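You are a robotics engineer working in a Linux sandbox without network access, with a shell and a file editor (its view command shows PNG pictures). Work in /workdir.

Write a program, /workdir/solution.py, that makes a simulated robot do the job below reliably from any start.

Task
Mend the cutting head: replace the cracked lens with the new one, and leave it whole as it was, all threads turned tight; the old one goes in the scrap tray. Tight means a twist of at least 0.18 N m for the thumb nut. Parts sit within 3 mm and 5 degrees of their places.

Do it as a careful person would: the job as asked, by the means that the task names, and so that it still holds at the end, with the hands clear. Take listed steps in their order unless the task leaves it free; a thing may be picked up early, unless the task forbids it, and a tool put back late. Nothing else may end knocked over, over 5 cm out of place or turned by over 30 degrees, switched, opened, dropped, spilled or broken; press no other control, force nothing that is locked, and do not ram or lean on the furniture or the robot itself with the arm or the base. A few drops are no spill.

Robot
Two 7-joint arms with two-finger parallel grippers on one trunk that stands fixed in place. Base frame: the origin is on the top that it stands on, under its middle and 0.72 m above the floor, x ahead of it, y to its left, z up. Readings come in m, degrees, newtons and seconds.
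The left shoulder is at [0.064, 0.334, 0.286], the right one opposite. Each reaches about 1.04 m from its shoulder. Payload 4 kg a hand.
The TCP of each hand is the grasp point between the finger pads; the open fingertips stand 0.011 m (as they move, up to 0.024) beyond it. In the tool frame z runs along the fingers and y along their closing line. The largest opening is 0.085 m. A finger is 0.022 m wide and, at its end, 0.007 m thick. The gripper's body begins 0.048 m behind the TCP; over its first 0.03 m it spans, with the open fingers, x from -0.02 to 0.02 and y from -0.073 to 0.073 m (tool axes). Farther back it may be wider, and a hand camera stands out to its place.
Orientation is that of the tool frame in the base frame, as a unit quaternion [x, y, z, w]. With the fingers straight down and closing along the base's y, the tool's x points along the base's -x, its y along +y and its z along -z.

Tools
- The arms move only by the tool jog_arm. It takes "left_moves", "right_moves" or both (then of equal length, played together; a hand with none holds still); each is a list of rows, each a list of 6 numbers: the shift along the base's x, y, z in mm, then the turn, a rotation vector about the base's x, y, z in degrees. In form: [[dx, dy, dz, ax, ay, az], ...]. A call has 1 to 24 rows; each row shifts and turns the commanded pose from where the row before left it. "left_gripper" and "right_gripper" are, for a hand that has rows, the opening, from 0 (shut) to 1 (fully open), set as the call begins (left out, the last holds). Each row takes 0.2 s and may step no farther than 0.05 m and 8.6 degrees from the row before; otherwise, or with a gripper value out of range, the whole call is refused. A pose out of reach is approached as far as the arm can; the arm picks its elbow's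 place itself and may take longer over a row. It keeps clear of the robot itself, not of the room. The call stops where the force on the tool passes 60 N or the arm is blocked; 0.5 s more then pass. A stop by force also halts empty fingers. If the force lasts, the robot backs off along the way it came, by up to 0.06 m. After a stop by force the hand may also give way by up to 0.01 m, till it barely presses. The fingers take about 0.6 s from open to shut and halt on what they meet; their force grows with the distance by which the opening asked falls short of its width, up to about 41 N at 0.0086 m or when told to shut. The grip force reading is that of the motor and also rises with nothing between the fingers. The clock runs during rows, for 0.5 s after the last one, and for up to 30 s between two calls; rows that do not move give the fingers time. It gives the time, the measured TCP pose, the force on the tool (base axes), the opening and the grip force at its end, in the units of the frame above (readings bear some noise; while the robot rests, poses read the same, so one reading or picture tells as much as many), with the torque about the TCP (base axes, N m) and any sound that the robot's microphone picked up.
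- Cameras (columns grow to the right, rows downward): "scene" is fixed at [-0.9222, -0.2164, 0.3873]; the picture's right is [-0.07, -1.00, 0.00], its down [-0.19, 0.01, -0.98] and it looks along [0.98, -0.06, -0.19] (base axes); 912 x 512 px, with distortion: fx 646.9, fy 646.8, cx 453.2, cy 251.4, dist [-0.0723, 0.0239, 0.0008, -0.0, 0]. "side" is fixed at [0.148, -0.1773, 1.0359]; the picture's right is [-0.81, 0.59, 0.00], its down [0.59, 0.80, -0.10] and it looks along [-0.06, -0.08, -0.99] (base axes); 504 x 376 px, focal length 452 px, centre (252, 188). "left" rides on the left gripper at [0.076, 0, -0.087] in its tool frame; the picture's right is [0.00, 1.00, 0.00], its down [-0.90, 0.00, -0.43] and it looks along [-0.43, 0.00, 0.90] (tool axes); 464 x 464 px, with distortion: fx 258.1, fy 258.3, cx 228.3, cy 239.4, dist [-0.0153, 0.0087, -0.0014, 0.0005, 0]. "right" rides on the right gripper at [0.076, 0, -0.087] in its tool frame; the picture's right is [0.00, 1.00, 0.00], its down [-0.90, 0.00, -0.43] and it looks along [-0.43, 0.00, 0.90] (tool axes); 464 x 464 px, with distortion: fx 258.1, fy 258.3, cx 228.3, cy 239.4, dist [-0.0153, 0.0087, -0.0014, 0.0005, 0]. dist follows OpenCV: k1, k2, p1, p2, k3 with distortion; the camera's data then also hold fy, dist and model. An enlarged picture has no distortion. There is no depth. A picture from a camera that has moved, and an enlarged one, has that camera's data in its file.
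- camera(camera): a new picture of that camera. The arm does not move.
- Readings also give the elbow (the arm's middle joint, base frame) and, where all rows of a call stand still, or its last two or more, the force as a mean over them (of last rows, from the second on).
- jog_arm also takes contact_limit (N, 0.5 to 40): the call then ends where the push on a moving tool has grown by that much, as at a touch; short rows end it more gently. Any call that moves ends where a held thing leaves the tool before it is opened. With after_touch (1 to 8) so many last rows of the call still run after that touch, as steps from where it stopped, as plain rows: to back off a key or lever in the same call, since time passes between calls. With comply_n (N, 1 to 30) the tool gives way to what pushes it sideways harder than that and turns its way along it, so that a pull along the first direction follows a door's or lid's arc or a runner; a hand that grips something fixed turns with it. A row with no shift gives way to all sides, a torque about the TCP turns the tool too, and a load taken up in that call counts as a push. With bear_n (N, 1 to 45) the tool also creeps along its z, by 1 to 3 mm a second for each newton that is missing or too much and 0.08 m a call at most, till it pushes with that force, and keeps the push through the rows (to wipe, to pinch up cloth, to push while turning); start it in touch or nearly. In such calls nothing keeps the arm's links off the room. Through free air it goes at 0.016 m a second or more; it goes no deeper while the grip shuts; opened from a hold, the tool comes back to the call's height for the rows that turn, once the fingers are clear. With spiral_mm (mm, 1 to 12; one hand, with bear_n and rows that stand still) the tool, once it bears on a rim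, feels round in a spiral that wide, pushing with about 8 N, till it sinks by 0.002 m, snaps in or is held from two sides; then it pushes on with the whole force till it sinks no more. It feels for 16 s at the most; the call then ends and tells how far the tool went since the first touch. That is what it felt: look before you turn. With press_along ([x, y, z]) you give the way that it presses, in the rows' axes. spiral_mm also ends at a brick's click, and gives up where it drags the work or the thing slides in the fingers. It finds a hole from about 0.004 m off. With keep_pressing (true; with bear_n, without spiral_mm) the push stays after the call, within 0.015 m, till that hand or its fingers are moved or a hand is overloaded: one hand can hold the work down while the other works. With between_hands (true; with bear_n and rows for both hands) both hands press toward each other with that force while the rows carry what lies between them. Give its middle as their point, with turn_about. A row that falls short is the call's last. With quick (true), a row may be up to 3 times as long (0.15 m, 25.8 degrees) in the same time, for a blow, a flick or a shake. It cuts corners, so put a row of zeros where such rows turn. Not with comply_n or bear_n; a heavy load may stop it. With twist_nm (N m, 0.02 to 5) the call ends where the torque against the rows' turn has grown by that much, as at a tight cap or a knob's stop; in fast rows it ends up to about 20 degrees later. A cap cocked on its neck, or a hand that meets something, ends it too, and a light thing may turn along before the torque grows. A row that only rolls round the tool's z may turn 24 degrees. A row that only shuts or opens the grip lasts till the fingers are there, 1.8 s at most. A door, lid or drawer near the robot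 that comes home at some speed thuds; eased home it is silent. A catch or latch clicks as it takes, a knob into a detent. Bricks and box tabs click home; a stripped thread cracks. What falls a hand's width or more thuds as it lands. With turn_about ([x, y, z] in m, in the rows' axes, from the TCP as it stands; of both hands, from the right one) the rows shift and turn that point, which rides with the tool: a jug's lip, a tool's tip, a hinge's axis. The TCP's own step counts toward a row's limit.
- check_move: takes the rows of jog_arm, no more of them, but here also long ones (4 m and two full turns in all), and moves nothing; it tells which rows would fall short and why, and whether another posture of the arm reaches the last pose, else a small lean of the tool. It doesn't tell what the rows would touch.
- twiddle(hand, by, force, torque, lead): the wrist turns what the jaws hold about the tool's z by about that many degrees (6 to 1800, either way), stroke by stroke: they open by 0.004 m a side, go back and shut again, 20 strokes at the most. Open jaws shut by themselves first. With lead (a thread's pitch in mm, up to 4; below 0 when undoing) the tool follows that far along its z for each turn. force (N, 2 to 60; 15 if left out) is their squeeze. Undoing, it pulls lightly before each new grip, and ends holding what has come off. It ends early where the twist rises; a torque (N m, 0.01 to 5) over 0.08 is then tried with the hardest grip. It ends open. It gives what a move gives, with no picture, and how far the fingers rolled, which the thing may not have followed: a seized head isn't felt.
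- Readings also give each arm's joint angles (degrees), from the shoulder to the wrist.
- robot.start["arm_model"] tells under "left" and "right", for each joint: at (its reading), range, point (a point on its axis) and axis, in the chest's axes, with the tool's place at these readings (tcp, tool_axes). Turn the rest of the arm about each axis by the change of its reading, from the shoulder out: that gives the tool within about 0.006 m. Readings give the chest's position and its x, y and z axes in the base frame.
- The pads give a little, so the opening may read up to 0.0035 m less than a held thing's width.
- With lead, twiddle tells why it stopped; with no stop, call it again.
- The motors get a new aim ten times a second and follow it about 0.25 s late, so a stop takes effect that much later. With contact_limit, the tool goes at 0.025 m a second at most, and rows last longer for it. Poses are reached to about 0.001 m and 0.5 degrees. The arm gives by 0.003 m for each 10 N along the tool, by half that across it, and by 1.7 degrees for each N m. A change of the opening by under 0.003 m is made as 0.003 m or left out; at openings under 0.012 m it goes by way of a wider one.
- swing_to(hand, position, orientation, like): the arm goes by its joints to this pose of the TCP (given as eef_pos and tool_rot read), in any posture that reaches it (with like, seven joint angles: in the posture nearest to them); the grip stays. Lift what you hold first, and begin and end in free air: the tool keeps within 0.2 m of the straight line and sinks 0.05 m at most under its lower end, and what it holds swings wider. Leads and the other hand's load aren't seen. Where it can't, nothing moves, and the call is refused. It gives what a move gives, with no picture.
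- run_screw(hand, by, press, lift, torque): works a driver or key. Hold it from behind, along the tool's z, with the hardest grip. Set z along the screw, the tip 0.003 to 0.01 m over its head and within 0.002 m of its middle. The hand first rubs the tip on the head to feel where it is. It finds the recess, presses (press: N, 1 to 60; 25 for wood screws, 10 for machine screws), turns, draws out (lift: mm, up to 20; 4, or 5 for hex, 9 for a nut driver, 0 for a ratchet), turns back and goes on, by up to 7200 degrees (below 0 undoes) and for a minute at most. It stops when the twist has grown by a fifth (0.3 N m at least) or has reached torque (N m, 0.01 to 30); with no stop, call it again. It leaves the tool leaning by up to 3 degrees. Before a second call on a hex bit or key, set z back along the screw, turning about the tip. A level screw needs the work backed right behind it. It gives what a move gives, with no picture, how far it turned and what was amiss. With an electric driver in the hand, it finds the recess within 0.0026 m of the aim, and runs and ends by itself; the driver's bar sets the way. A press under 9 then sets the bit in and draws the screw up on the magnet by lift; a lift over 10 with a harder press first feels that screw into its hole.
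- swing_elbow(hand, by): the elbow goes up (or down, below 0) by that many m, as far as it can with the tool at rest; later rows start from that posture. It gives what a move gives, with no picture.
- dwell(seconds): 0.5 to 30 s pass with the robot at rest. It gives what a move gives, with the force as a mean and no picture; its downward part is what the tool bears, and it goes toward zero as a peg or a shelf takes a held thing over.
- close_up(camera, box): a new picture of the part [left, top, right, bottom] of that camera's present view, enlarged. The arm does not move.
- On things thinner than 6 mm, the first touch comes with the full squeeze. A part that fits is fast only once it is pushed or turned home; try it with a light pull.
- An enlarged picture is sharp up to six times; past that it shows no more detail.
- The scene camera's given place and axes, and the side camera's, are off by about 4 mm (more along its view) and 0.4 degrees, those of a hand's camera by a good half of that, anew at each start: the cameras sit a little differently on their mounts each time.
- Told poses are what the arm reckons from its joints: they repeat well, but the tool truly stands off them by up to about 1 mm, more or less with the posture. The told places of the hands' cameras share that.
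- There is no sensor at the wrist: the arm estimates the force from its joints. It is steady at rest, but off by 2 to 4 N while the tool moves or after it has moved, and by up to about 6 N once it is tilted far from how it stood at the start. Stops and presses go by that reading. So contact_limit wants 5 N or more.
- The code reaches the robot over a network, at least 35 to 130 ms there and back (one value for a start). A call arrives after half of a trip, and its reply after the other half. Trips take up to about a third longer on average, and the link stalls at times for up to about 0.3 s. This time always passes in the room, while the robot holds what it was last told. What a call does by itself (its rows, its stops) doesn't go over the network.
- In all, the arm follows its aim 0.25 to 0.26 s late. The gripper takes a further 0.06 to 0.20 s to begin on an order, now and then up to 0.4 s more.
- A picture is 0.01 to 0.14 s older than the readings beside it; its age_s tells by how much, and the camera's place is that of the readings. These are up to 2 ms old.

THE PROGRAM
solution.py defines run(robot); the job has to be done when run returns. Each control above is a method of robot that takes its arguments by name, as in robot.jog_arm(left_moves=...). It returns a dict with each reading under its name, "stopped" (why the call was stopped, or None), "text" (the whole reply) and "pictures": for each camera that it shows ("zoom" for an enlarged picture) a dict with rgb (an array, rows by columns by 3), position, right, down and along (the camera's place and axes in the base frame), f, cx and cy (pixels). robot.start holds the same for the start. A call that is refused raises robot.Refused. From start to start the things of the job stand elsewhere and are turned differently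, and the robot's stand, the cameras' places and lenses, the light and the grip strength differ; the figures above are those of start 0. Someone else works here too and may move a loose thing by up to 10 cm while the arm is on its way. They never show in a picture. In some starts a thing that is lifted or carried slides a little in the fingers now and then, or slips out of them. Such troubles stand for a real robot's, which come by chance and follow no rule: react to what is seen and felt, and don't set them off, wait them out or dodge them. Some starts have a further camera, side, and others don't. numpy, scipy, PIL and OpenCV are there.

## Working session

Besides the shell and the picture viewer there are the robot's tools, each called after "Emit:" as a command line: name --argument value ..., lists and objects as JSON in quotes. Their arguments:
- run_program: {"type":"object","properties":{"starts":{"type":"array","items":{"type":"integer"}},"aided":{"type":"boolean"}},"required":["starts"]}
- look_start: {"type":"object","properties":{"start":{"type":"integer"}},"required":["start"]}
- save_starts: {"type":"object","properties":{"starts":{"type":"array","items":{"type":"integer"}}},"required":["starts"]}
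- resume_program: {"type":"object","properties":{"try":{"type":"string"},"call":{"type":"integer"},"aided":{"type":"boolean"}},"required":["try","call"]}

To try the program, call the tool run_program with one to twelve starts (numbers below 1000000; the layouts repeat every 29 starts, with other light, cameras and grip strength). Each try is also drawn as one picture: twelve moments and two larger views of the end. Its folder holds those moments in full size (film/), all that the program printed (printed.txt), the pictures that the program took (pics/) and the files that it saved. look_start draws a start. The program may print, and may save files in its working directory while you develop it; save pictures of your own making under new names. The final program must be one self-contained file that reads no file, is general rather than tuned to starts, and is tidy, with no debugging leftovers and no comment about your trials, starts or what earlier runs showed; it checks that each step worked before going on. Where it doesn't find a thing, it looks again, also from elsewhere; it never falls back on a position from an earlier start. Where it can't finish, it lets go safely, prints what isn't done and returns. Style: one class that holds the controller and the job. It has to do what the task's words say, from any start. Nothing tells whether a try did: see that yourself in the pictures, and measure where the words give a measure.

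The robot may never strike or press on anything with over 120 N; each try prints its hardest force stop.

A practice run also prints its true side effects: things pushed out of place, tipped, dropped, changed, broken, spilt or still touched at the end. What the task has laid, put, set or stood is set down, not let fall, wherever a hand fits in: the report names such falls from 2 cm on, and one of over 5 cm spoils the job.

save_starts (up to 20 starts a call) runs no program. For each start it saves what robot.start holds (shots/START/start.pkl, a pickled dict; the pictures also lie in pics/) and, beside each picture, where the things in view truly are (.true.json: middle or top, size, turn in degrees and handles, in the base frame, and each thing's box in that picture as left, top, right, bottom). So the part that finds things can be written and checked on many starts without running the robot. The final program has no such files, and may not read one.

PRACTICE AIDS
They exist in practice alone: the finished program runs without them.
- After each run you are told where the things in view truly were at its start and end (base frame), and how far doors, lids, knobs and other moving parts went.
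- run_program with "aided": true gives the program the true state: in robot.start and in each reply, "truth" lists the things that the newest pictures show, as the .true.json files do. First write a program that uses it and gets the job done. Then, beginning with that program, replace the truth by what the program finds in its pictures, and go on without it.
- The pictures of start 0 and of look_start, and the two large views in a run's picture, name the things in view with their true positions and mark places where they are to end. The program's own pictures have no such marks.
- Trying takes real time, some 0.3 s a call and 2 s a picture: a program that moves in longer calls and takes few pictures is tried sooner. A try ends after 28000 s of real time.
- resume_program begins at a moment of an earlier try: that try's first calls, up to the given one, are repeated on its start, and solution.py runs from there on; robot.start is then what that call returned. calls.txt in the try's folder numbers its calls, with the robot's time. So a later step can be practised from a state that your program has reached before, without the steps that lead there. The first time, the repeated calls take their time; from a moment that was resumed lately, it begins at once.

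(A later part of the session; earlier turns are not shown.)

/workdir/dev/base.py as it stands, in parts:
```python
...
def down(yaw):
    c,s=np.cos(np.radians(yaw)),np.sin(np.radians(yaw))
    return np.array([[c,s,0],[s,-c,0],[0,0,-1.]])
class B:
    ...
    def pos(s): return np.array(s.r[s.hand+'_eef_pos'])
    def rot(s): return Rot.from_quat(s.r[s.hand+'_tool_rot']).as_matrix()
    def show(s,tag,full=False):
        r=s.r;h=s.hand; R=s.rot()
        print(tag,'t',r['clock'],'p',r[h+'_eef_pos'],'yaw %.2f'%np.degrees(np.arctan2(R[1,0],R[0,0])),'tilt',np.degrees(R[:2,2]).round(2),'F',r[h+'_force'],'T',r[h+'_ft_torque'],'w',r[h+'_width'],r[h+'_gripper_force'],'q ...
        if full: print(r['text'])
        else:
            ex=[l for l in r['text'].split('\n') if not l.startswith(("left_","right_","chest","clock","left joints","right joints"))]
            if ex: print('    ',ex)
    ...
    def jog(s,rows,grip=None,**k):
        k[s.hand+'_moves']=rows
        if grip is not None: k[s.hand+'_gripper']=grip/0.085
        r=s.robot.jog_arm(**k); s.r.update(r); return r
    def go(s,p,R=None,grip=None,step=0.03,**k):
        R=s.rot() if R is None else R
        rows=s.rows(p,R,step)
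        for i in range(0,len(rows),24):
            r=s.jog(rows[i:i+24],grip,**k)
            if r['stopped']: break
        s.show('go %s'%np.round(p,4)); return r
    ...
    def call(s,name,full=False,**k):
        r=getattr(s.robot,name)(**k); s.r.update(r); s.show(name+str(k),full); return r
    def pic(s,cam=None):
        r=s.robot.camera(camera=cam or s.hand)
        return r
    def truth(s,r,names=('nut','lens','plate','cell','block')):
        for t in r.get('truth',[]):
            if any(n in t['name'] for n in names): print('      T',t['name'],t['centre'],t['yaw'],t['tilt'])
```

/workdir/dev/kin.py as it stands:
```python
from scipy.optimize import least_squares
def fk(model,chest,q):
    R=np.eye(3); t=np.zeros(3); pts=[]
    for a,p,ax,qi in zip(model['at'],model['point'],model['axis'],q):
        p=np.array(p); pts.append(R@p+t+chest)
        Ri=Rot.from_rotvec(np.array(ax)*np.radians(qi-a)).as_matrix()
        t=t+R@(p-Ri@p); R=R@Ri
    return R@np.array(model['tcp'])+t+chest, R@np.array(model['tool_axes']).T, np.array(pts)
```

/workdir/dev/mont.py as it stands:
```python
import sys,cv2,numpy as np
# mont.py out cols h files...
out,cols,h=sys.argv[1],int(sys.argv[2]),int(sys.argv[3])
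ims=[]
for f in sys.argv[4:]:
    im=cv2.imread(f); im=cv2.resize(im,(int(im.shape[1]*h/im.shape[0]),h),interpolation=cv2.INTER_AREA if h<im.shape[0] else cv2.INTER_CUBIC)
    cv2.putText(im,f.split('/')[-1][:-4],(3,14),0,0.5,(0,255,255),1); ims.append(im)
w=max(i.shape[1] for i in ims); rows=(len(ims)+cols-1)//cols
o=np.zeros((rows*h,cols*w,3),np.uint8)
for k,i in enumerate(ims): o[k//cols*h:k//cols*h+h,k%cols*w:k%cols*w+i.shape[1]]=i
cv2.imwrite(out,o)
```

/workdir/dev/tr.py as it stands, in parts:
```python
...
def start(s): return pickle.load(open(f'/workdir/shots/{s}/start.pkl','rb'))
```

Emit:
run_program --starts '[0]' --aided true

```text
start 0: the program ran to its end; ended at 31 s after 79 calls; force stops 0; side effects: none; picture: runs/007_start0/film.png
truly, at the start (base frame, m): new lens middle [0.023, -0.177, 0.006], turned 125.0 degrees; spacer plate middle [0.177, -0.276, 0.053], turned -45.0 degrees; window cell middle [0.177, -0.276, 0.064], turned -45.0 degrees; nozzle block middle [0.177, -0.276, 0.086], turned -45.0 degrees; thumb nut middle [0.153, -0.252, 0.101], turned -45.0 degrees; thumb nut middle [0.201, -0.3, 0.101], turned -45.0 degrees; cracked lens middle [0.177, -0.276, 0.042], turned -45.0 degrees; scrap top [0.308, -0.414, 0.004], turned -81.0 degrees; leaflet middle [0.275, 0.002, 0.133], turned -38.0 degrees; scrap tray middle [0.308, -0.414, 0.015], turned -81.0 degrees
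truly, at the end (base frame, m): new lens middle [0.023, -0.177, 0.006], turned 125.0 degrees; spacer plate middle [0.177, -0.276, 0.053], turned -45.0 degrees; window cell middle [0.177, -0.276, 0.064], turned -45.0 degrees; nozzle block middle [0.177, -0.276, 0.086], turned -45.0 degrees; thumb nut middle [0.153, -0.252, 0.101], turned -45.0 degrees; thumb nut middle [0.201, -0.3, 0.101], turned -45.0 degrees; cracked lens middle [0.177, -0.276, 0.042], turned -45.0 degrees; scrap top [0.308, -0.414, 0.004], turned -81.0 degrees; leaflet middle [0.275, 0.002, 0.133], turned -38.0 degrees; scrap tray middle [0.308, -0.414, 0.015], turned -81.0 degrees
066 m and 9.0 degrees; another posture of the arm reaches the last pose)
0 0.023 -0.177 -235.0 row 1: the arm would meet the other arm; short by 0.134 m and 110.0 degrees; another posture of the arm reaches the last pose)
2 0.092 -0.187 -124.0 row 1: the arm would meet the other arm; short by 0.049 m and 18.0 degrees; another posture of the arm reaches the last pose)
2 0.092 -0.187 56.0 ok
3 0.218 -0.094 -64.0 ok
3 0.218 -0.094 -244.0 ok
6 0.114 -0.146 -76.0 ok
6 0.114 -0.146 -256.0 ok
7 0.211 -0.135 -120.0 ok
7 0.211 -0.135 60.0 ok
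10 0.1 -0.208 -122.0 row 1: the arm would meet the other arm; short by 0.044 m and 15.0 degrees; no clear posture reaches the last pose from here; it does with the tool turned by [-8.0, -13.0, 0.0] degrees about the base 
10 0.1 -0.208 58.0 ok
11 0.046 -0.147 6.0 ok
11 0.046 -0.147 -174.0 row 1: the arm would meet the other arm; short by 0.09 m and 49.0 degrees; another posture of the arm reaches the last pose)
12 0.017 -0.181 -14.0 ok
12 0.017 -0.181 -194.0 row 1: the arm would meet the other arm; short by 0.135 m and 79.0 degrees; another posture of the arm reaches the last pose)
13 0.042 -0.184 2.0 ok
13 0.042 -0.184 -178.0 row 1: the arm would meet the other arm; short by 0.11 m and 63.0 degrees; another posture of the arm reaches the last pose)
14 0.087 -0.168 -4.0 ok
14 0.087 -0.168 -184.0 ok
15 0.1 -0.173 6.0 ok
15 0.1 -0.173 -174.0 ok
16 0.305 -0.254 -7.0 ok
16 0.305 -0.254 -187.0 ok
17 0.162 -0.37 7.0 row 1: the arm would meet the other arm; short by 0.047 m and 22.0 degrees; no clear posture reaches the last pose from here; it does with the tool turned by [-12.0, 9.0, 0.0] degrees about the base a
17 0.162 -0.37 -173.0 row 1: the arm would meet the other arm; short by 0.096 m and 48.0 degrees; no clear posture reaches the last pose from here)
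18 0.258 -0.326 -134.0 ok
18 0.258 -0.326 46.0 ok
19 0.236 -0.2 -46.0 ok
19 0.236 -0.2 -226.0 ok
21 0.127 -0.109 -144.0 ok
21 0.127 -0.109 36.0 ok
22 0.061 -0.179 -81.0 row 1: the arm would meet the other arm; short by 0.045 m and 0.0 degrees; another posture of the arm reaches the last pose)
22 0.061 -0.179 99.0 ok
23 0.028 -0.138 -61.0 ok
23 0.028 -0.138 -241.0 ok
24 0.03 -0.104 -46.0 ok
24 0.03 -0.104 -226.0 ok
25 0.236 -0.164 -167.0 ok
25 0.236 -0.164 13.0 ok
26 0.15 -0.128 -54.0 ok
26 0.15 -0.128 -234.0 ok
27 0.052 -0.16 -143.0 row 1: the arm would meet the other arm; short by 0.089 m and 34.0 degrees; another posture of the arm reaches the last pose)
27 0.052 -0.16 37.0 ok
```

```bash
cd /workdir; d=$(ls -d runs/* | tail -1); cat $d/printed.txt | sed 's/the arm would meet//g; s/no clear posture reaches the last pose from here/NO/; s/it does with the tool turned by//' | cut -c1-200
```

```text
go [ 0.25 -0.15  0.36] t 3.0 p [0.2499, -0.1496, 0.3601] yaw -99.90 tilt [0. 0.] F [-0.4, 0.4, -0.8] T [0.05, -0.21, -0.03] w 0.0485 0.0 q [74.8, 28.6, 12.4, 59.1, -5.9, 92.8, 35.8] stop None
go [ 0.2 -0.2  0.2] t 4.9 p [0.2003, -0.2004, 0.1994] yaw -80.18 tilt [0.06 0.25] F [-0.8, 1.3, -0.3] T [-0.25, -0.28, 0.03] w 0.0485 0.1 q [83.5, 37.7, 15.3, 73.6, -9.7, 70.2, 12.3] stop None
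PARK [25, -25, 110, 90, -23, 82, -100] [ 0.175 -0.71   0.413] [24.9, -25.8, 108.6, 89.7, -21.9, 81.8, -101.2] 10.0 None
-45 0 ok
-45 -0.005 row 2:  the robot's body; short by 0.067 m and 0.0 degrees; no
-45 -0.01 row 2:  the robot's body; short by 0.088 m and 0.0 degrees; no
-225 0 ok
-225 -0.005 row 2:  the robot's body; short by 0.068 m and 0.0 degrees; no
-225 -0.01 row 2:  the robot's body; short by 0.089 m and 0.0 degrees; no
nut 1 ok | row 9:  the other arm; short by 0.0 m and 8.0 degree
nut -1 row 3:  the robot's body; short by 0.0 m and 8.0 deg | row 3:  the other arm; short by 0.0 m and 11.0 degre
PARK [-90, 10, 0, 80, 0, 90, -100] [ 0.061 -0.717  0.391] [-89.6, 9.7, 0.6, 80.3, -0.3, 89.6, -99.7] 17.4 None
-45 0 row 1:  the other arm; short by 0.004 m and 1.0 degrees; anoth
-45 -0.005 row 1:  the other arm; short by 0.012 m and 4.0 degrees; no cl
-45 -0.01 row 1:  the other arm; short by 0.02 m and 7.0 degrees; no cle
-225 0 row 2:  the other arm; short by 0.189 m and 2.0 degrees; anoth
-225 -0.005 row 1:  the other arm; short by 0.005 m and 8.0 degrees; no cl
-225 -0.01 row 1:  the other arm; short by 0.009 m and 13.0 degrees; no c
nut 1 ok | row 6:  the other arm; short by 0.0 m and 9.0 degree
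nut -1 row 1:  the other arm; short by 0.015 m and 0.0 degr | row 1:  the other arm; short by 0.015 m and 0.0 degr
PARK [-155, 25, -65, 80, 23, 90, -100] [-0.106 -0.703  0.357] [-155.4, 25.8, -66.7, 79.8, 24.1, 90.6, -101.2] 22.7 None
-45 0 ok
-45 -0.005 row 2:  the robot's body; short by 0.067 m and 0.0 degrees; no
-45 -0.01 row 2:  the other arm; short by 0.168 m and 0.0 degrees; no cl
-225 0 ok
-225 -0.005 row 2:  the robot's body; short by 0.068 m and 0.0 degrees; no
-225 -0.01 row 2:  the other arm; short by 0.169 m and 0.0 degrees; no cl
nut 1 ok | row 8:  the other arm; short by 0.0 m and 6.0 degree
nut -1 row 3:  the robot's body; short by 0.0 m and 8.0 deg | row 2:  the other arm; short by 0.0 m and 5.0 degree
0 0.023 -0.177 -55.0 row 1:  the other arm; short by 0.066 m and 9.0 degrees; another posture of the arm reaches the last pose)
0 0.023 -0.177 -235.0 row 1:  the other arm; short by 0.134 m and 110.0 degrees; another posture of the arm reaches the last pose)
2 0.092 -0.187 -124.0 row 1:  the other arm; short by 0.049 m and 18.0 degrees; another posture of the arm reaches the last pose)
2 0.092 -0.187 56.0 ok
3 0.218 -0.094 -64.0 ok
3 0.218 -0.094 -244.0 ok
6 0.114 -0.146 -76.0 ok
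6 0.114 -0.146 -256.0 ok
7 0.211 -0.135 -120.0 ok
7 0.211 -0.135 60.0 ok
10 0.1 -0.208 -122.0 row 1:  the other arm; short by 0.044 m and 15.0 degrees; NO;  [-8.0, -13.0, 0.0] degrees about the base 
10 0.1 -0.208 58.0 ok
11 0.046 -0.147 6.0 ok
11 0.046 -0.147 -174.0 row 1:  the other arm; short by 0.09 m and 49.0 degrees; another posture of the arm reaches the last pose)
12 0.017 -0.181 -14.0 ok
12 0.017 -0.181 -194.0 row 1:  the other arm; short by 0.135 m and 79.0 degrees; another posture of the arm reaches the last pose)
13 0.042 -0.184 2.0 ok
13 0.042 -0.184 -178.0 row 1:  the other arm; short by 0.11 m and 63.0 degrees; another posture of the arm reaches the last pose)
14 0.087 -0.168 -4.0 ok
14 0.087 -0.168 -184.0 ok
15 0.1 -0.173 6.0 ok
15 0.1 -0.173 -174.0 ok
16 0.305 -0.254 -7.0 ok
16 0.305 -0.254 -187.0 ok
17 0.162 -0.37 7.0 row 1:  the other arm; short by 0.047 m and 22.0 degrees; NO;  [-12.0, 9.0, 0.0] degrees about the base a
17 0.162 -0.37 -173.0 row 1:  the other arm; short by 0.096 m and 48.0 degrees; NO)
18 0.258 -0.326 -134.0 ok
18 0.258 -0.326 46.0 ok
19 0.236 -0.2 -46.0 ok
19 0.236 -0.2 -226.0 ok
21 0.127 -0.109 -144.0 ok
21 0.127 -0.109 36.0 ok
22 0.061 -0.179 -81.0 row 1:  the other arm; short by 0.045 m and 0.0 degrees; another posture of the arm reaches the last pose)
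22 0.061 -0.179 99.0 ok
23 0.028 -0.138 -61.0 ok
23 0.028 -0.138 -241.0 ok
24 0.03 -0.104 -46.0 ok
24 0.03 -0.104 -226.0 ok
25 0.236 -0.164 -167.0 ok
25 0.236 -0.164 13.0 ok
26 0.15 -0.128 -54.0 ok
26 0.15 -0.128 -234.0 ok
27 0.052 -0.16 -143.0 row 1:  the other arm; short by 0.089 m and 34.0 degrees; another posture of the arm reaches the last pose)
27 0.052 -0.16 37.0 ok
```

```bash
cd /workdir; cat dev/base.py dev/kin.py > solution.py; cat >> solution.py <<'E'
import sys
def rect_d(p,c,size,yaw):
    a=np.radians(yaw); d=np.array(p)-c[:2]
    l=np.abs([d@[np.cos(a),np.sin(a)],d@[-np.sin(a),np.cos(a)]])-np.array(size[:2])/2
    return np.linalg.norm(np.maximum(l,0))
def run(robot):
    sys.stdout=open('log.txt','w',buffering=1)
    b=B(robot,'left'); M=robot.start['arm_model']; ch=np.array(robot.start['chest position'])
    T={t['name']:t for t in robot.start['truth']}
    C=np.array([0.1768,-0.2758]); u=np.array([1,-1])/2**.5; n=np.array([1,1])/2**.5
    def zoom(P,rad):
        R=b.rot(); l=R.T@(np.array(P)-b.pos())-[0.076,0,-0.087]
        z=l@[-.4315,0,.902]; x=228.3+258*l[1]/z; y=239.4+258*(l@[-.902,0,-.4315])/z; h=258*rad/z
        r=robot.close_up(camera='left',box=[int(x-h),int(y-h),int(x+h),int(y+h)]); print('zoom',np.round(P,3)); b.truth(r); return r
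    def find(name):
        return [t for t in b.pic()['truth'] if t['name']==name]
    def fine(p,R):
        for i in range(5):
            b.go(p,R)
            if np.linalg.norm((b.pos()-p)[:2])<0.0004: break
    def yaw(): return np.degrees(np.arctan2(b.rot()[1,0],b.rot()[0,0]))
    spots=[]
    for k in range(5):
        best=None
        for x in np.arange(0.05,0.4,0.01):
            for y in np.arange(-0.34,0,0.01):
                p=np.array([x,y])
                if np.linalg.norm(p-[.06,.33])>0.69 or np.linalg.norm(p-[.06,-.33])<0.17 or np.linalg.norm(p)<0.14: continue
                if rect_d(p,C,[.14,.075],-45)<0.06: continue
                if any(rect_d(p,T[m]['centre'],T[m]['size'],T[m]['yaw'])<0.06 for m in('leaflet','scrap tray','new lens')): continue
                if any(rect_d(p,s,[.12,.05],-45)<0.02 for s in spots[:2]) or any(rect_d(p,s,[.184,.1],-45)<0.02 for s in spots[2:]): continue
                d=np.linalg.norm(p-C)
                if best is None or d<best[0]: best=(d,p)
        spots.append(best[1])
    print(spots)
    q=[25,-25,110,90,-23,82,-100]; p,R,_=fk(M['right'],ch,q)
    robot.swing_to(hand='right',position=p.tolist(),orientation=Rot.from_matrix(R).as_quat().tolist(),like=q)
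    b.go([0.25,-0.15,0.36],down(290),grip=0.04); b.pic()
    b.go([*(C+0.02*n),0.17],down(-45),grip=0.04); zoom([*C,0.084],0.065)
    b.go([*(C+0.02*n),0.17],down(25),grip=0.04); zoom([*C,0.084],0.065)
    b.go([*(C+0.02*n),0.17],down(90),grip=0.04); zoom([*C,0.084],0.065)
    for k,sg in enumerate((1,-1)):
        N=C+sg*0.034*u
        b.go([*N,0.16],down(-20),grip=0.04); zoom([*N,0.11],0.03)
        b.go([*N,0.131],down(-20),step=0.01)
        for i in range(8):
            r=b.call('twiddle',False,hand='left',by=-1800,lead=-1.0)
            if r['stopped']: break
        b.go(b.pos()+[0,0,0.035]); zoom(b.pos()-[0,0,0.03],0.03)
        b.go([*spots[k],0.18],down(0)); zoom(b.pos()-[0,0,0.03],0.03)
        b.go([*spots[k],0.06],down(0)); zoom(b.pos()-[0,0,0.03],0.03)
        b.go([*spots[k],0.04],down(0),step=0.001,contact_limit=5)
        b.call('dwell',seconds=0.5)
        b.jog([[0]*6],grip=0.04); b.show('open')
        b.go([*spots[k],0.08],down(0),step=0.01); zoom([*spots[k],0.02],0.03)
        b.go([*spots[k],0.17],down(0)); b.pic()
    tip=0.0231
    levels=[('nozzle block',0.070,0.014),('window cell',0.058,0.012),('spacer plate',0.048,0.010),('cracked lens',0.036,0.012)]
    for k,(name,z,th) in enumerate(levels):
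        b.go([*C,0.14],down(-45),grip=0.044); zoom([*C,z+th],0.065)
        b.go([*C,z+tip+0.003],down(-45),step=0.015); fine([*C,z+tip+0.003],down(-45))
        b.jog([[0]*6],grip=0); b.show('shut'); zoom([*C,z+th],0.065)
        b.go([*C,0.135],down(-45),step=0.005,contact_limit=15); zoom(b.pos()-[0,0,0.015],0.065)
        S=spots[2+k] if k<3 else C+[0.07,-0.07]
        b.go([*(C+0.045*n),0.135],down(-45)); zoom(b.pos()-[0,0,0.015],0.065); zoom([*C,0.09],0.06)
        if k==3: break
        b.go([*S,0.135],down(-45))
        b.go([*S,0.036],down(-45))
        b.go([*S,0.02],down(-45),step=0.001,contact_limit=5)
        b.call('dwell',seconds=0.5)
        b.jog([[0]*6],grip=0.046); b.show('open')
        b.go([*S,0.06],down(-45),step=0.01); zoom([*S,th],0.065)
        b.go([*S,0.14],down(-45)); b.pic()
    for k,(name,z,th) in list(enumerate(levels))[::-1]:
        if k<3:
            S=spots[2+k]
            b.go([*S,0.14],down(-45),grip=0.046)
            b.go([*S,tip+0.003],down(-45),step=0.015); fine([*S,tip+0.003],down(-45))
            b.jog([[0]*6],grip=0); b.show('shut')
            b.go([*S,0.135],down(-45)); zoom(b.pos()-[0,0,0.015],0.065)
        b.go([*C,0.13],down(-45)); fine([*C,0.124],down(-45)); zoom(b.pos()-[0,0,0.015],0.065)
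        r=b.go([*C,0.105],down(-45),step=0.001,contact_limit=8)
        if r['stopped']:
            b.jog([[0]*6],bear_n=8,spiral_mm=3); b.show('spiral')
        b.go([*C,z+tip-0.002],down(-45),step=0.003,contact_limit=10)
        zoom(b.pos()-[0,0,0.015],0.065)
        b.jog([[0]*6],grip=0.044); b.show('open')
        b.go([*C,0.14],down(-45),step=0.015)
    for k,sg in enumerate((1,-1)):
        N=C+sg*0.034*u
        b.go([*spots[k],0.17],down(0),grip=0.04)
        b.go([*spots[k],0.047],down(0),step=0.015); fine([*spots[k],0.047],down(0))
        b.jog([[0]*6],grip=0); b.show('shut')
        b.go([*spots[k],0.18],down(0)); zoom(b.pos()-[0,0,0.03],0.03)
        b.go([*N,0.18],down(60)); fine([*N,0.146],down(60)); zoom(b.pos()-[0,0,0.04],0.03)
        b.go([*N,0.13],down(60),step=0.001,contact_limit=5);  zoom(b.pos()-[0,0,0.04],0.03)
        for i in range(8):
            r=b.call('twiddle',False,hand='left',by=1800,lead=1.0,torque=0.28); b.truth(b.pic(),['nut'])
            if r['stopped']: break
        b.go([*N,0.17])
    b.truth(b.pic())
E
```

```text
(no output)
```

Emit:
run_program --starts '[14,11,27]' --aided true

```text
start 14: the program ran to its end; ended at 1025 s after 228 calls; force stops 0; side effects: ch nut0 is still touched; picture: runs/008_start14/film.png
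truly, at the start (base frame, m): new lens middle [0.087, -0.168, 0.006], turned -4.0 degrees; spacer plate middle [0.177, -0.276, 0.053], turned -45.0 degrees; window cell middle [0.177, -0.276, 0.064], turned -45.0 degrees; nozzle block middle [0.177, -0.276, 0.086], turned -45.0 degrees; thumb nut middle [0.153, -0.252, 0.101], turned -45.0 degrees; thumb nut middle [0.201, -0.3, 0.101], turned -45.0 degrees; cracked lens middle [0.177, -0.276, 0.042], turned -45.0 degrees; scrap top [0.356, -0.445, 0.004], turned -25.0 degrees; leaflet middle [0.408, -0.027, 0.133], turned -46.0 degrees; scrap tray middle [0.356, -0.445, 0.015], turned -25.0 degrees
truly, at the end (base frame, m): new lens middle [0.087, -0.168, 0.006], turned -4.0 degrees; spacer plate middle [0.177, -0.275, 0.053], turned -45.0 degrees; window cell middle [0.177, -0.276, 0.064], turned -45.0 degrees; nozzle block middle [0.178, -0.276, 0.087], turned -45.0 degrees; thumb nut middle [0.153, -0.252, 0.107], turned 109.0 degrees; thumb nut middle [0.201, -0.3, 0.101], turned -45.0 degrees; cracked lens middle [0.177, -0.276, 0.042], turned -45.0 degrees; scrap top [0.356, -0.445, 0.004], turned -25.0 degrees; scrap tray middle [0.356, -0.445, 0.015], turned -25.0 degrees; leaflet middle [0.394, -0.041, 0.133], turned -49.0 degrees

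start 11: the program crashed; ended at 0 s after 0 calls; force stops 0; side effects: none; picture: runs/008_start11/film.png
truly, at the start (base frame, m): new lens middle [0.046, -0.147, 0.006], turned -174.0 degrees; spacer plate middle [0.177, -0.276, 0.053], turned -45.0 degrees; window cell middle [0.177, -0.276, 0.064], turned -45.0 degrees; nozzle block middle [0.177, -0.276, 0.086], turned -45.0 degrees; thumb nut middle [0.153, -0.252, 0.101], turned -45.0 degrees; thumb nut middle [0.201, -0.3, 0.101], turned -45.0 degrees; cracked lens middle [0.177, -0.276, 0.042], turned -45.0 degrees; scrap top [0.361, -0.354, 0.004], turned -75.0 degrees; leaflet middle [0.385, -0.026, 0.133], turned -39.0 degrees; scrap tray middle [0.361, -0.354, 0.015], turned -75.0 degrees
truly, at the end (base frame, m): new lens middle [0.046, -0.147, 0.006], turned -174.0 degrees; spacer plate middle [0.177, -0.276, 0.053], turned -45.0 degrees; window cell middle [0.177, -0.276, 0.064], turned -45.0 degrees; nozzle block middle [0.177, -0.276, 0.086], turned -45.0 degrees; thumb nut middle [0.153, -0.252, 0.101], turned -45.0 degrees; thumb nut middle [0.201, -0.3, 0.101], turned -45.0 degrees; cracked lens middle [0.177, -0.276, 0.042], turned -45.0 degrees; scrap top [0.361, -0.354, 0.004], turned -75.0 degrees; leaflet middle [0.385, -0.026, 0.133], turned -39.0 degrees; scrap tray middle [0.361, -0.354, 0.015], turned -75.0 degrees
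Traceback (most recent call last):
  File "solution.py", line 84, in run
    spots.append(best[1])
                 ~~~~^^^
TypeError: 'NoneType' object is not subscriptable

start 27: the program ran to its end; ended at 1003 s after 223 calls; force stops 0; side effects: ch nut0 is still touched; picture: runs/008_start27/film.png
truly, at the start (base frame, m): new lens middle [0.052, -0.16, 0.006], turned 37.0 degrees; spacer plate middle [0.177, -0.276, 0.053], turned -45.0 degrees; window cell middle [0.177, -0.276, 0.064], turned -45.0 degrees; nozzle block middle [0.177, -0.276, 0.086], turned -45.0 degrees; thumb nut middle [0.153, -0.252, 0.101], turned -45.0 degrees; thumb nut middle [0.201, -0.3, 0.101], turned -45.0 degrees; cracked lens middle [0.177, -0.276, 0.042], turned -45.0 degrees; scrap top [0.271, -0.498, 0.004], turned -54.0 degrees; leaflet middle [0.491, -0.108, 0.133], turned -28.0 degrees; scrap tray middle [0.271, -0.498, 0.015], turned -54.0 degrees
truly, at the end (base frame, m): new lens middle [0.052, -0.16, 0.006], turned 37.0 degrees; spacer plate middle [0.178, -0.276, 0.053], turned -45.0 degrees; window cell middle [0.177, -0.276, 0.064], turned -45.0 degrees; nozzle block middle [0.177, -0.276, 0.087], turned -45.0 degrees; thumb nut middle [0.153, -0.252, 0.107], turned 81.0 degrees; thumb nut middle [0.201, -0.3, 0.101], turned 15.0 degrees; cracked lens middle [0.177, -0.276, 0.042], turned -45.0 degrees; scrap top [0.271, -0.498, 0.004], turned -54.0 degrees; scrap tray middle [0.271, -0.498, 0.015], turned -54.0 degrees; leaflet middle [0.491, -0.108, 0.133], turned -28.0 degrees
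```

```bash
ls /workdir/runs
```

```text
003_start3
004_start0
005_start0
006_start0
007_start0
008_start11
008_start14
008_start27
```

```bash
cd /workdir; cat > dev/lg.sh <<'E'
sed -E "s/ T \[[^]]*\]//; s/stop None//; s/\{'hand': 'left', //; s/ q \[[^]]*\]//; s/  +/ /g" $1
E
sh dev/lg.sh runs/008_start14/log.txt | grep -n -A1 -E 'twiddle|stop |spiral|reach|dwell' | grep -v '^--' | cut -c1-250
```

```text
40:twiddle'by': -1800, 'lead': -1.0} t 94.9 p [0.2002, -0.3001, 0.1328] yaw 100.55 tilt [-0.04 -0.41] F [-0.4, -0.2, -0.5] w 0.0384 0.1 
41- ['fingers rolled: -840.0', 'strokes: 6']
42:twiddle'by': -1800, 'lead': -1.0} t 163.7 p [0.1997, -0.2991, 0.1343] yaw 100.71 tilt [0.63 0.22] F [-1.3, 0.8, -0.1] w 0.0381 0.1 
43- ['fingers rolled: -720.0', 'strokes: 5']
44:twiddle'by': -1800, 'lead': -1.0} t 229.9 p [0.1997, -0.2997, 0.1407] yaw 90.97 tilt [-0.41 0.24] F [-0.7, 0.0, -1.6] w 0.0255 43.2 stop it has come off its thread and is still held
45- ['fingers rolled: -710.0', 'strokes: 5', 'stopped: it has come off its thread and is still held']
73:go [ 0.25 -0.21 0.04] t 239.3 p [0.25, -0.2101, 0.0458] yaw -0.23 tilt [-0.11 0.23] F [-1.6, 0.5, 1.2] w 0.0255 42.9 stop stopped in row 16 (left hand): the force on the tool changed by as much as was asked; the commanded pose now lies on the row'
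74- ["stopped in row 16 (left hand): the force on the tool changed by as much as was asked; the commanded pose now lies on the row's line, as far along as the tool got"]
75:dwell{'seconds': 0.5} t 240.3 p [0.25, -0.2101, 0.0458] yaw -0.23 tilt [-0.11 0.23] F [-1.6, 0.4, 1.0] w 0.0255 43.3 
76-open t 241.4 p [0.25, -0.21, 0.0458] yaw 0.34 tilt [-0.12 0.34] F [-1.6, -0.2, 1.3] w 0.0405 0.2 
97:twiddle'by': -1800, 'lead': -1.0} t 320.5 p [0.1518, -0.2516, 0.1336] yaw 100.30 tilt [ 0.29 -0.54] F [-0.8, 0.8, 1.1] w 0.0381 0.1 
98- ['fingers rolled: -600.0', 'strokes: 7']
99:twiddle'by': -1800, 'lead': -1.0} t 388.1 p [0.1515, -0.2511, 0.1352] yaw 90.65 tilt [0.89 0.41] F [0.3, 0.2, -1.4] w 0.0384 0.1 
100- ['fingers rolled: -350.0', 'strokes: 6']
101:twiddle'by': -1800, 'lead': -1.0} t 456.8 p [0.1521, -0.2519, 0.1376] yaw 90.40 tilt [-0.08 0.57] F [-1.6, 0.4, 0.2] w 0.0381 0.1 
102- ['fingers rolled: -360.0', 'strokes: 6']
103:twiddle'by': -1800, 'lead': -1.0} t 525.3 p [0.1522, -0.2514, 0.1384] yaw 90.48 tilt [-0.41 0.57] F [-0.5, 0.6, -0.2] w 0.0384 0.0 
104- ['fingers rolled: -480.0', 'strokes: 6']
105:twiddle'by': -1800, 'lead': -1.0} t 590.4 p [0.1519, -0.2516, 0.1454] yaw 90.40 tilt [-1.05 0.08] F [-0.6, 0.3, -1.0] w 0.0258 42.9 stop it has come off its thread and is still held
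106- ['fingers rolled: -480.0', 'strokes: 6', 'stopped: it has come off its thread and is still held']
134:go [ 0.31 -0.28 0.04] t 600.0 p [0.3096, -0.2796, 0.0505] yaw -0.23 tilt [ 0.23 -0.23] F [-0.2, -0.1, 0.5] w 0.0258 43.1 stop stopped in row 16 (left hand): the force on the tool changed by as much as was asked; the commanded pose now lies on the
135- ["stopped in row 16 (left hand): the force on the tool changed by as much as was asked; the commanded pose now lies on the row's line, as far along as the tool got"]
136:dwell{'seconds': 0.5} t 601.0 p [0.3096, -0.2796, 0.0505] yaw -0.23 tilt [ 0.23 -0.23] F [0.0, -0.2, 0.5] w 0.0258 42.3 
137-open t 602.0 p [0.3096, -0.2796, 0.0504] yaw 0.34 tilt [ 0.23 -0.23] F [-0.4, -0.2, 0.3] w 0.0405 0.2 
196:go [ 0.2 -0.14 0.02] t 619.4 p [0.2001, -0.14, 0.026] yaw -44.77 tilt [0.15 0.06] F [0.2, 1.5, 1.4] w 0.0354 42.2 stop stopped in row 15 (left hand): the force on the tool changed by as much as was asked; the commanded pose now lies on the row's 
197- ["stopped in row 15 (left hand): the force on the tool changed by as much as was asked; the commanded pose now lies on the row's line, as far along as the tool got"]
198:dwell{'seconds': 0.5} t 620.4 p [0.2001, -0.14, 0.026] yaw -44.77 tilt [0.15 0.06] F [0.3, 1.3, 0.7] w 0.0354 42.7 
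199-open t 621.3 p [0.2001, -0.14, 0.026] yaw -45.28 tilt [-0.3 -0.12] F [-0.2, 1.7, 1.7] w 0.0456 0.1 
258:go [ 0.31 -0.2 0.02] t 639.2 p [0.3112, -0.2003, 0.0262] yaw -44.92 tilt [ 0. -0.] F [0.3, -0.2, 0.2] w 0.0357 42.8 stop stopped in row 14 (left hand): the force on the tool changed by as much as was asked; the commanded pose now lies on the row'
259- ["stopped in row 14 (left hand): the force on the tool changed by as much as was asked; the commanded pose now lies on the row's line, as far along as the tool got"]
260:dwell{'seconds': 0.5} t 640.2 p [0.3112, -0.2005, 0.0262] yaw -44.92 tilt [ 0. -0.] F [1.3, -0.3, -0.1] w 0.0357 42.4 
261-open t 641.2 p [0.3111, -0.2002, 0.0261] yaw -44.92 tilt [ 0. -0.] F [0.8, 0.1, 0.6] w 0.0462 0.1 
324:go [ 0.25 -0.09 0.02] t 662.5 p [0.2502, -0.0905, 0.0255] yaw -45.03 tilt [0.04 0.11] F [-1.1, 1.2, -0.2] w 0.0357 43.3 stop stopped in row 13 (left hand): the force on the tool changed by as much as was asked; the commanded pose now lies on the 
325- ["stopped in row 13 (left hand): the force on the tool changed by as much as was asked; the commanded pose now lies on the row's line, as far along as the tool got"]
326:dwell{'seconds': 0.5} t 663.6 p [0.25, -0.0895, 0.0256] yaw -45.03 tilt [0.04 0.11] F [-1.5, 0.8, 0.3] w 0.0357 42.9 
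327-open t 664.5 p [0.25, -0.0896, 0.0256] yaw -45.03 tilt [0.04 0.11] F [-1.2, 1.0, 0.1] w 0.0462 0.1 
519:go [ 0.1768 -0.2758 0.0911] t 765.6 p [0.1764, -0.2755, 0.0967] yaw -45.18 tilt [-0.11 0.04] F [-2.1, 2.0, 0.5] w 0.0354 42.4 stop stopped in row 6 (left hand): the force on the tool changed by as much as was asked; the commanded pose now lies on
520- ["stopped in row 6 (left hand): the force on the tool changed by as much as was asked; the commanded pose now lies on the row's line, as far along as the tool got"]
555:go [ 0.2008 -0.2998 0.13 ] t 782.1 p [0.2006, -0.2999, 0.1386] yaw 59.75 tilt [0.1 0.06] F [0.7, 0.8, 0.9] w 0.0255 43.1 stop stopped in row 11 (left hand): the force on the tool changed by as much as was asked; the commanded pose now lies on the
556- ["stopped in row 11 (left hand): the force on the tool changed by as much as was asked; the commanded pose now lies on the row's line, as far along as the tool got"]
565:twiddle'by': 1800, 'lead': 1.0, 'torque': 0.28} t 844.5 p [0.2001, -0.2992, 0.1372] yaw -130.46 tilt [ 0.66 -0.07] F [0.1, -0.1, 1.0] w 0.0384 0.1 
566- ['fingers rolled: 910.0', 'strokes: 6']
569:twiddle'by': 1800, 'lead': 1.0, 'torque': 0.28} t 916.2 p [0.2002, -0.2995, 0.1361] yaw -130.46 tilt [ 0.03 -0.62] F [-0.2, 0.2, 2.2] w 0.0384 0.2 
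570- ['fingers rolled: 900.0', 'strokes: 6']
573:twiddle'by': 1800, 'lead': 1.0, 'torque': 0.28} t 967.8 p [0.2003, -0.299, 0.1354] yaw 49.18 tilt [ 0.3 -0.37] F [-0.8, 0.3, 1.0] w 0.0381 0.1 stop the twist at the wrist rose to the torque asked for
574- ['fingers rolled: 399.0', 'strokes: 5', 'stopped: the twist at the wrist rose to the torque asked for']
602:go [ 0.1528 -0.2518 0.13 ] t 983.1 p [0.1526, -0.2521, 0.1403] yaw 59.90 tilt [0. 0.] F [-0.2, 0.8, 0.6] w 0.0258 42.5 stop stopped in row 11 (left hand): the force on the tool changed by as much as was asked; the commanded pose now lies on the r
603- ["stopped in row 11 (left hand): the force on the tool changed by as much as was asked; the commanded pose now lies on the row's line, as far along as the tool got"]
612:twiddle'by': 1800, 'lead': 1.0, 'torque': 0.28} t 1024.6 p [0.1521, -0.2515, 0.1406] yaw -39.52 tilt [-0.03 0.25] F [-0.5, -0.1, 0.6] w 0.0255 42.3 stop the arm has no room for the strokes
613- ['fingers rolled: 284.0', 'strokes: 6', 'stopped: the arm has no room for the strokes']
```

View /workdir/runs/008_start14/film.png

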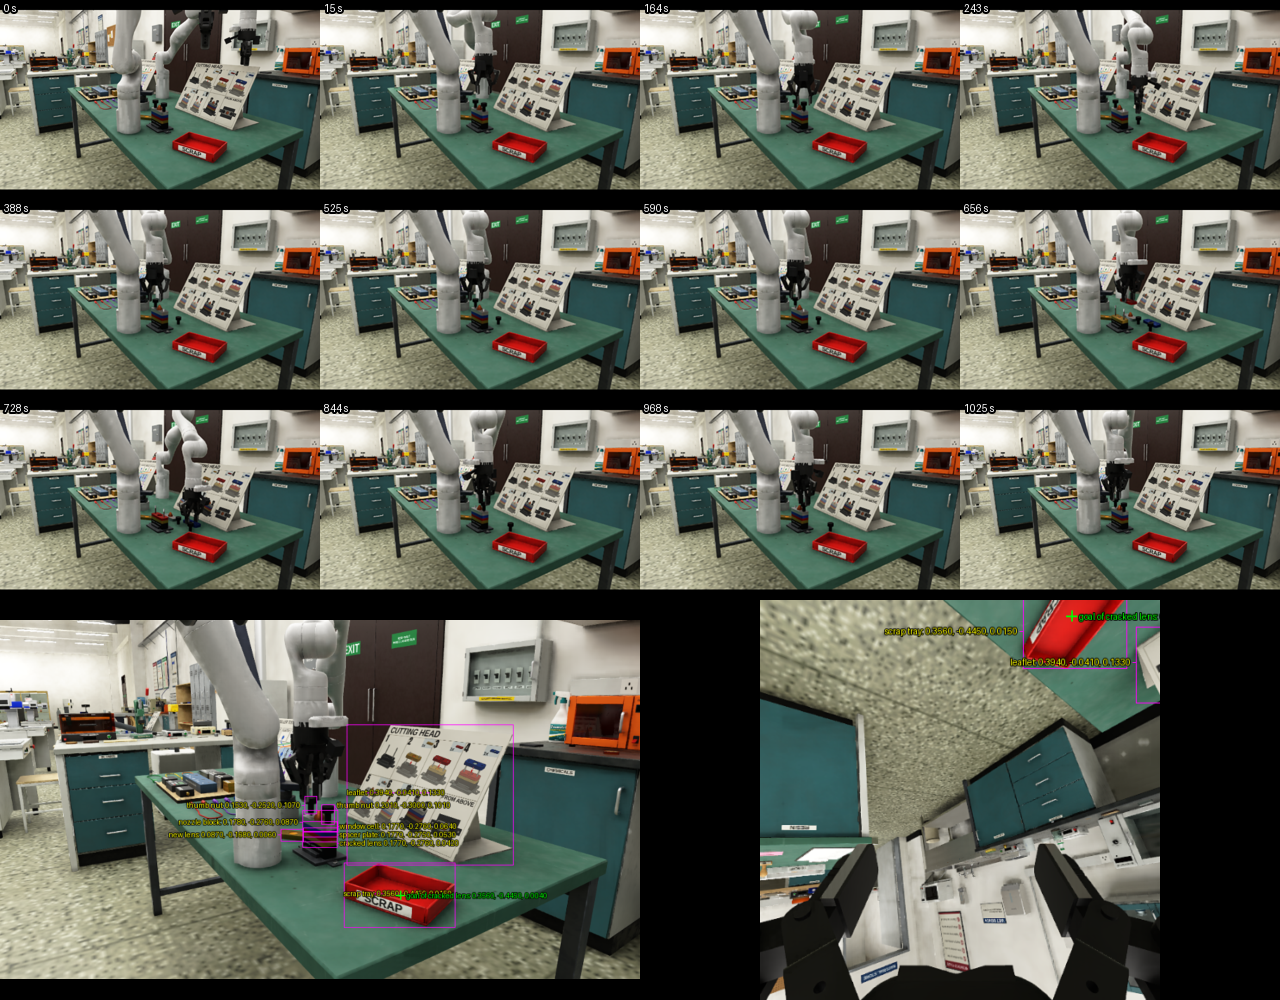

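```bash
cd /workdir; sh dev/lg.sh runs/008_start27/log.txt | grep -n -E 'rolled|spiral|reach' | cut -c1-200; ls runs/008_start14/pics/*zoom.png | wc -l;  python3 dev/mont.py dev/a.png 7 290 $(ls runs/008_start14/pics/*zoom.png | head -36 | sed '10d')
```

```text
41: ['fingers rolled: -840.0', 'strokes: 6']
43: ['fingers rolled: -720.0', 'strokes: 5']
45: ['fingers rolled: -710.0', 'strokes: 5', 'stopped: it has come off its thread and is still held']
98: ['fingers rolled: -481.0', 'strokes: 7']
100: ['fingers rolled: -480.0', 'strokes: 6']
102: ['fingers rolled: -350.0', 'strokes: 6']
104: ['fingers rolled: -421.0', 'strokes: 6']
106: ['fingers rolled: -480.0', 'strokes: 6', 'stopped: it has come off its thread and is still held']
559: ['fingers rolled: 910.0', 'strokes: 6']
563: ['fingers rolled: 900.0', 'strokes: 6']
567: ['fingers rolled: 322.0', 'strokes: 4', 'stopped: the twist at the wrist rose to the torque asked for']
609: ['fingers rolled: 260.0', 'strokes: 6', 'stopped: the arm has no room for the strokes']
53
```

View /workdir/dev/a.png

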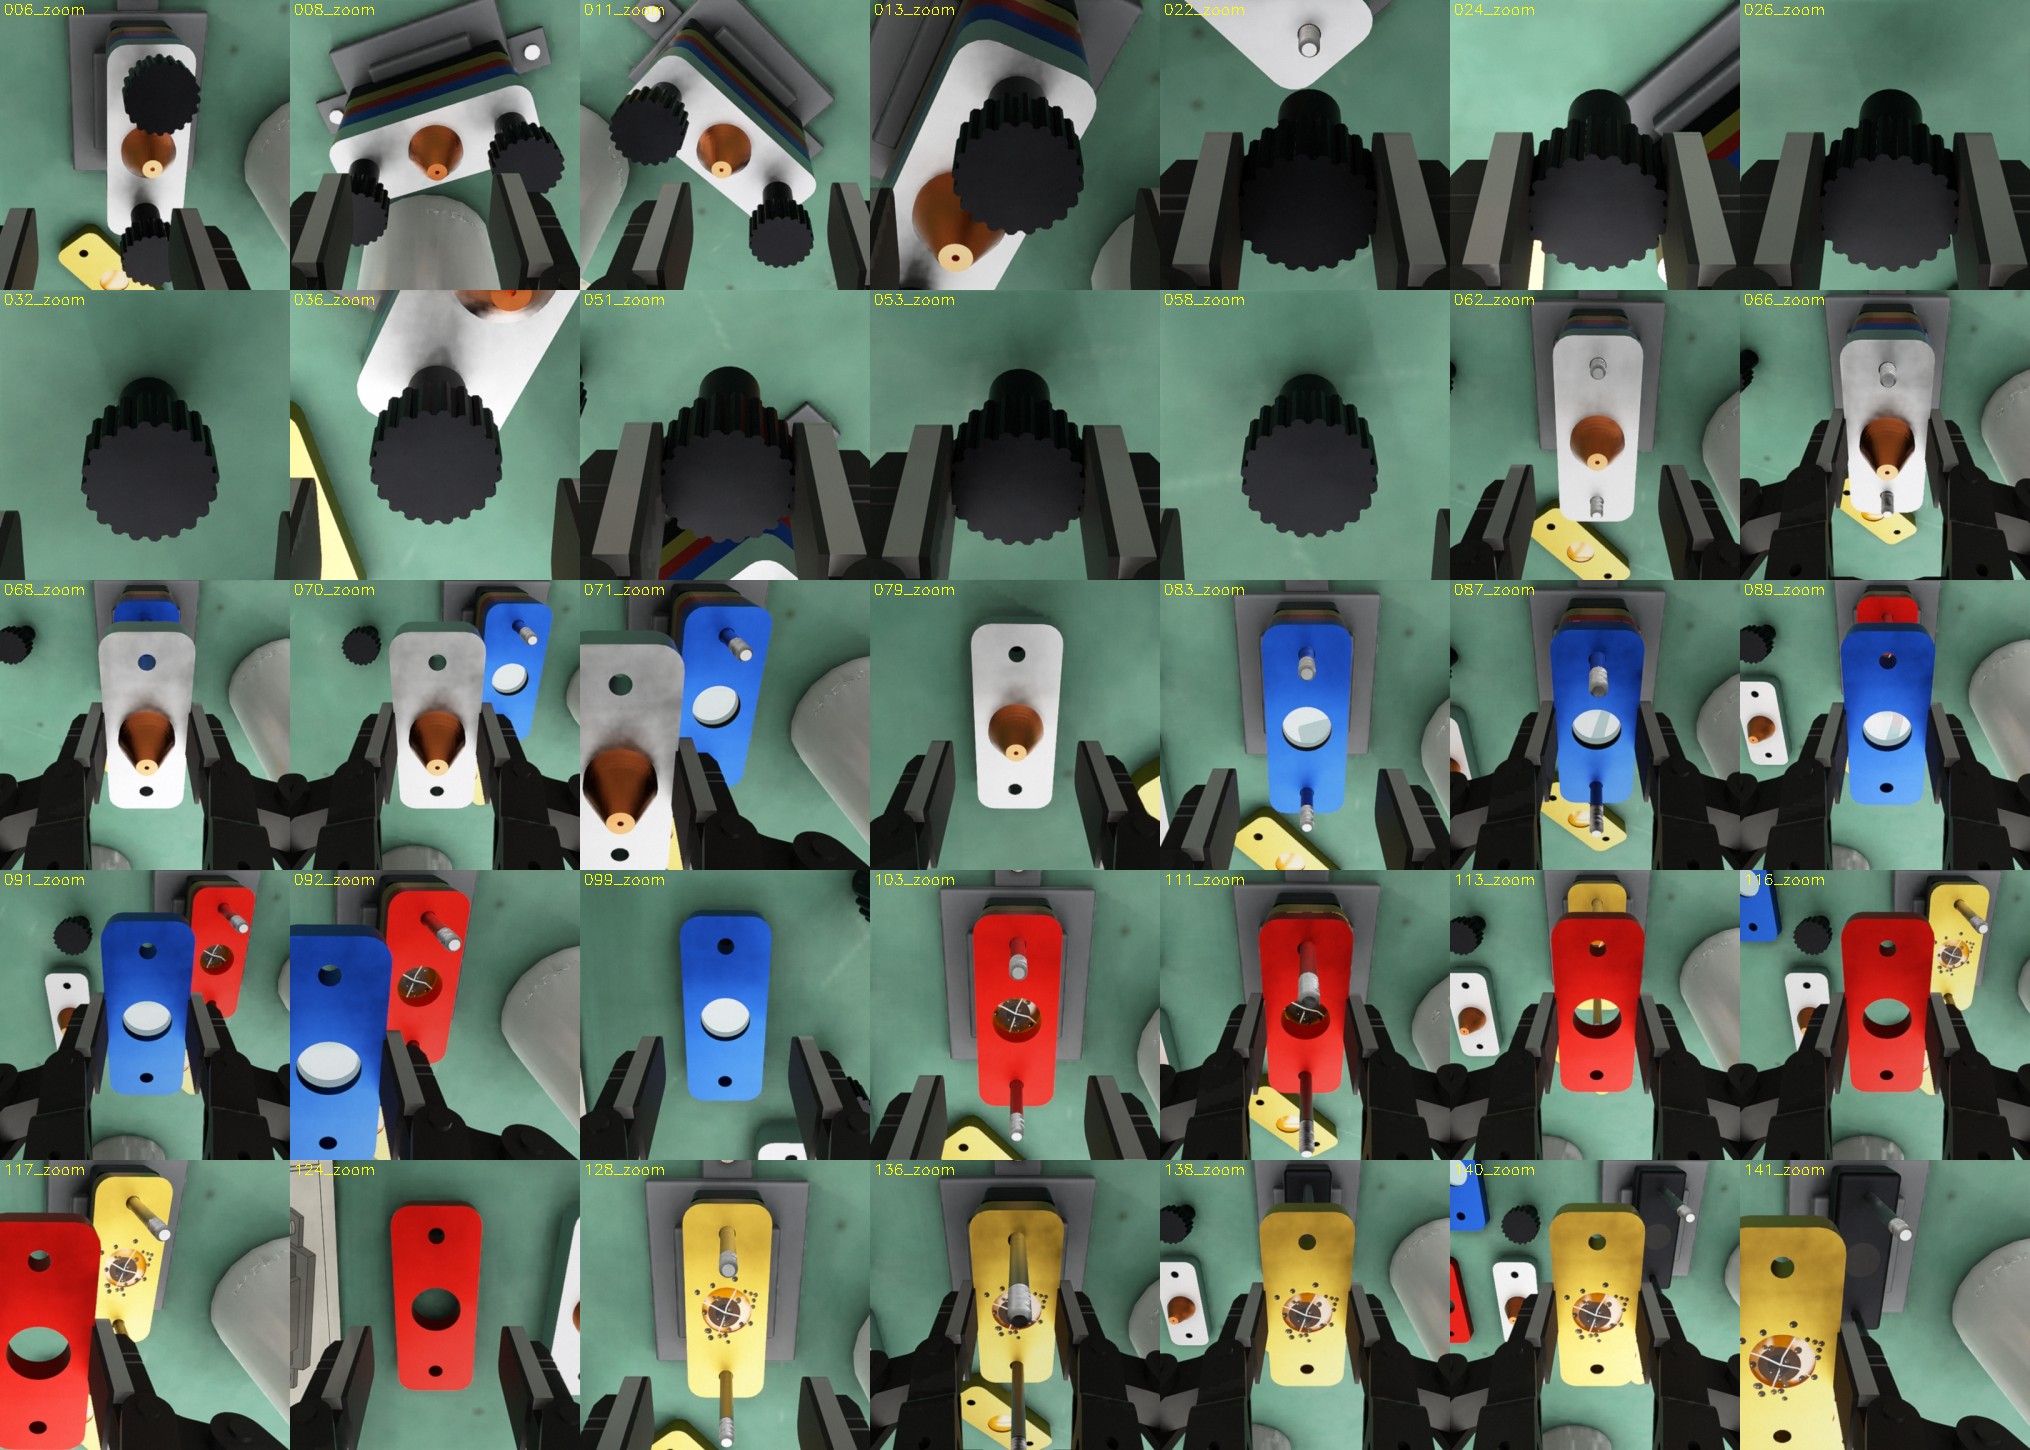

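```bash
cd /workdir; cat dev/base.py dev/kin.py > solution.py; cat >> solution.py <<'E'
import sys
def run(robot):
    sys.stdout=open('log.txt','w',buffering=1)
    b=B(robot,'right')
    N=[0.22,0.036]
    def yaw(): return np.degrees(np.arctan2(b.rot()[1,0],b.rot()[0,0]))
    def nut():
        t=[t for t in b.pic()['truth'] if t['name']=='thumb nut' and t['centre'][1]<0.07][0]; return t['yaw'],t['foot_top_z'][0]
    def steps(tag,a,n,look=False,rows=1,**k):
        out=[]
        for i in range(n):
            t=b.r['clock']; r=b.jog([[0,0,0,0,0,a/rows]]*rows,**k)
            ex=[l for l in r['text'].split('\n') if not l.startswith(('left','right_','right joints','chest','clock'))]
            out.append('%.1f:%.2f'%(yaw(),r['right_ft_torque'][2])+(' n%d'%nut()[0] if look else '')+(' dt%.1f'%(r['clock']-t) if rows>1 else '')+(str(ex)[:90] if ex else ''))
        print(tag,' | '.join(out))
    b.go([0.3,0.0,0.3],down(100),grip=0.036)
    b.go([*N,0.2],down(60)); 
    steps('air+2',2,12); steps('air-2',-2,12); steps('air-10',-10,10); steps('air+96',96,2,rows=4); steps('air-192',-192,1,rows=8)
    steps('air twist .2',192,1,rows=8,twist_nm=0.2);steps('air twist .1',-192,1,rows=8,twist_nm=0.1)
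    b.go([*N,0.16],down(60)); b.go([*N,0.131],down(60),step=0.01)
    b.jog([[0]*6],grip=0); b.show('shut'); print(nut())
    steps('loosen',2,20,True)
    steps('tighten',-2,45,True)
    b.show('end')
    steps('tighten',-5,10,True)
    b.jog([[0]*6],grip=0.034); b.show('open'); print(nut())
    b.jog([[0]*6],grip=0); b.show('shut'); print(nut())
    steps('loosen',3,20,True)
E
```

```text
(no output)
```

Emit:
run_program --starts '[9]' --aided true

```text
start 9: the program ran to its end; ended at 151 s after 239 calls; force stops 0; side effects: ch nut0 is still touched; picture: runs/009_start9/film.png
truly, at the start (base frame, m): new lens middle [0.272, -0.165, 0.006], turned -143.0 degrees; spacer plate middle [0.22, 0.07, 0.053], turned 90.0 degrees; window cell middle [0.22, 0.07, 0.064], turned 90.0 degrees; nozzle block middle [0.22, 0.07, 0.086], turned 90.0 degrees; thumb nut middle [0.22, 0.036, 0.101], turned 90.0 degrees; thumb nut middle [0.22, 0.104, 0.101], turned 90.0 degrees; cracked lens middle [0.22, 0.07, 0.042], turned 90.0 degrees; scrap top [0.21, 0.263, 0.004], turned 101.0 degrees; scrap tray middle [0.21, 0.263, 0.015], turned 101.0 degrees
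truly, at the end (base frame, m): new lens middle [0.272, -0.165, 0.006], turned -143.0 degrees; spacer plate middle [0.22, 0.07, 0.053], turned 90.0 degrees; window cell middle [0.22, 0.07, 0.064], turned 90.0 degrees; nozzle block middle [0.22, 0.07, 0.086], turned 90.0 degrees; thumb nut middle [0.22, 0.036, 0.101], turned 94.0 degrees; thumb nut middle [0.22, 0.104, 0.101], turned 90.0 degrees; cracked lens middle [0.22, 0.07, 0.042], turned 90.0 degrees; scrap top [0.21, 0.263, 0.004], turned 101.0 degrees; scrap tray middle [0.21, 0.263, 0.015], turned 101.0 degrees; leaflet middle [-0.172, 0.068, 0.133], turned 87.0 degrees
```

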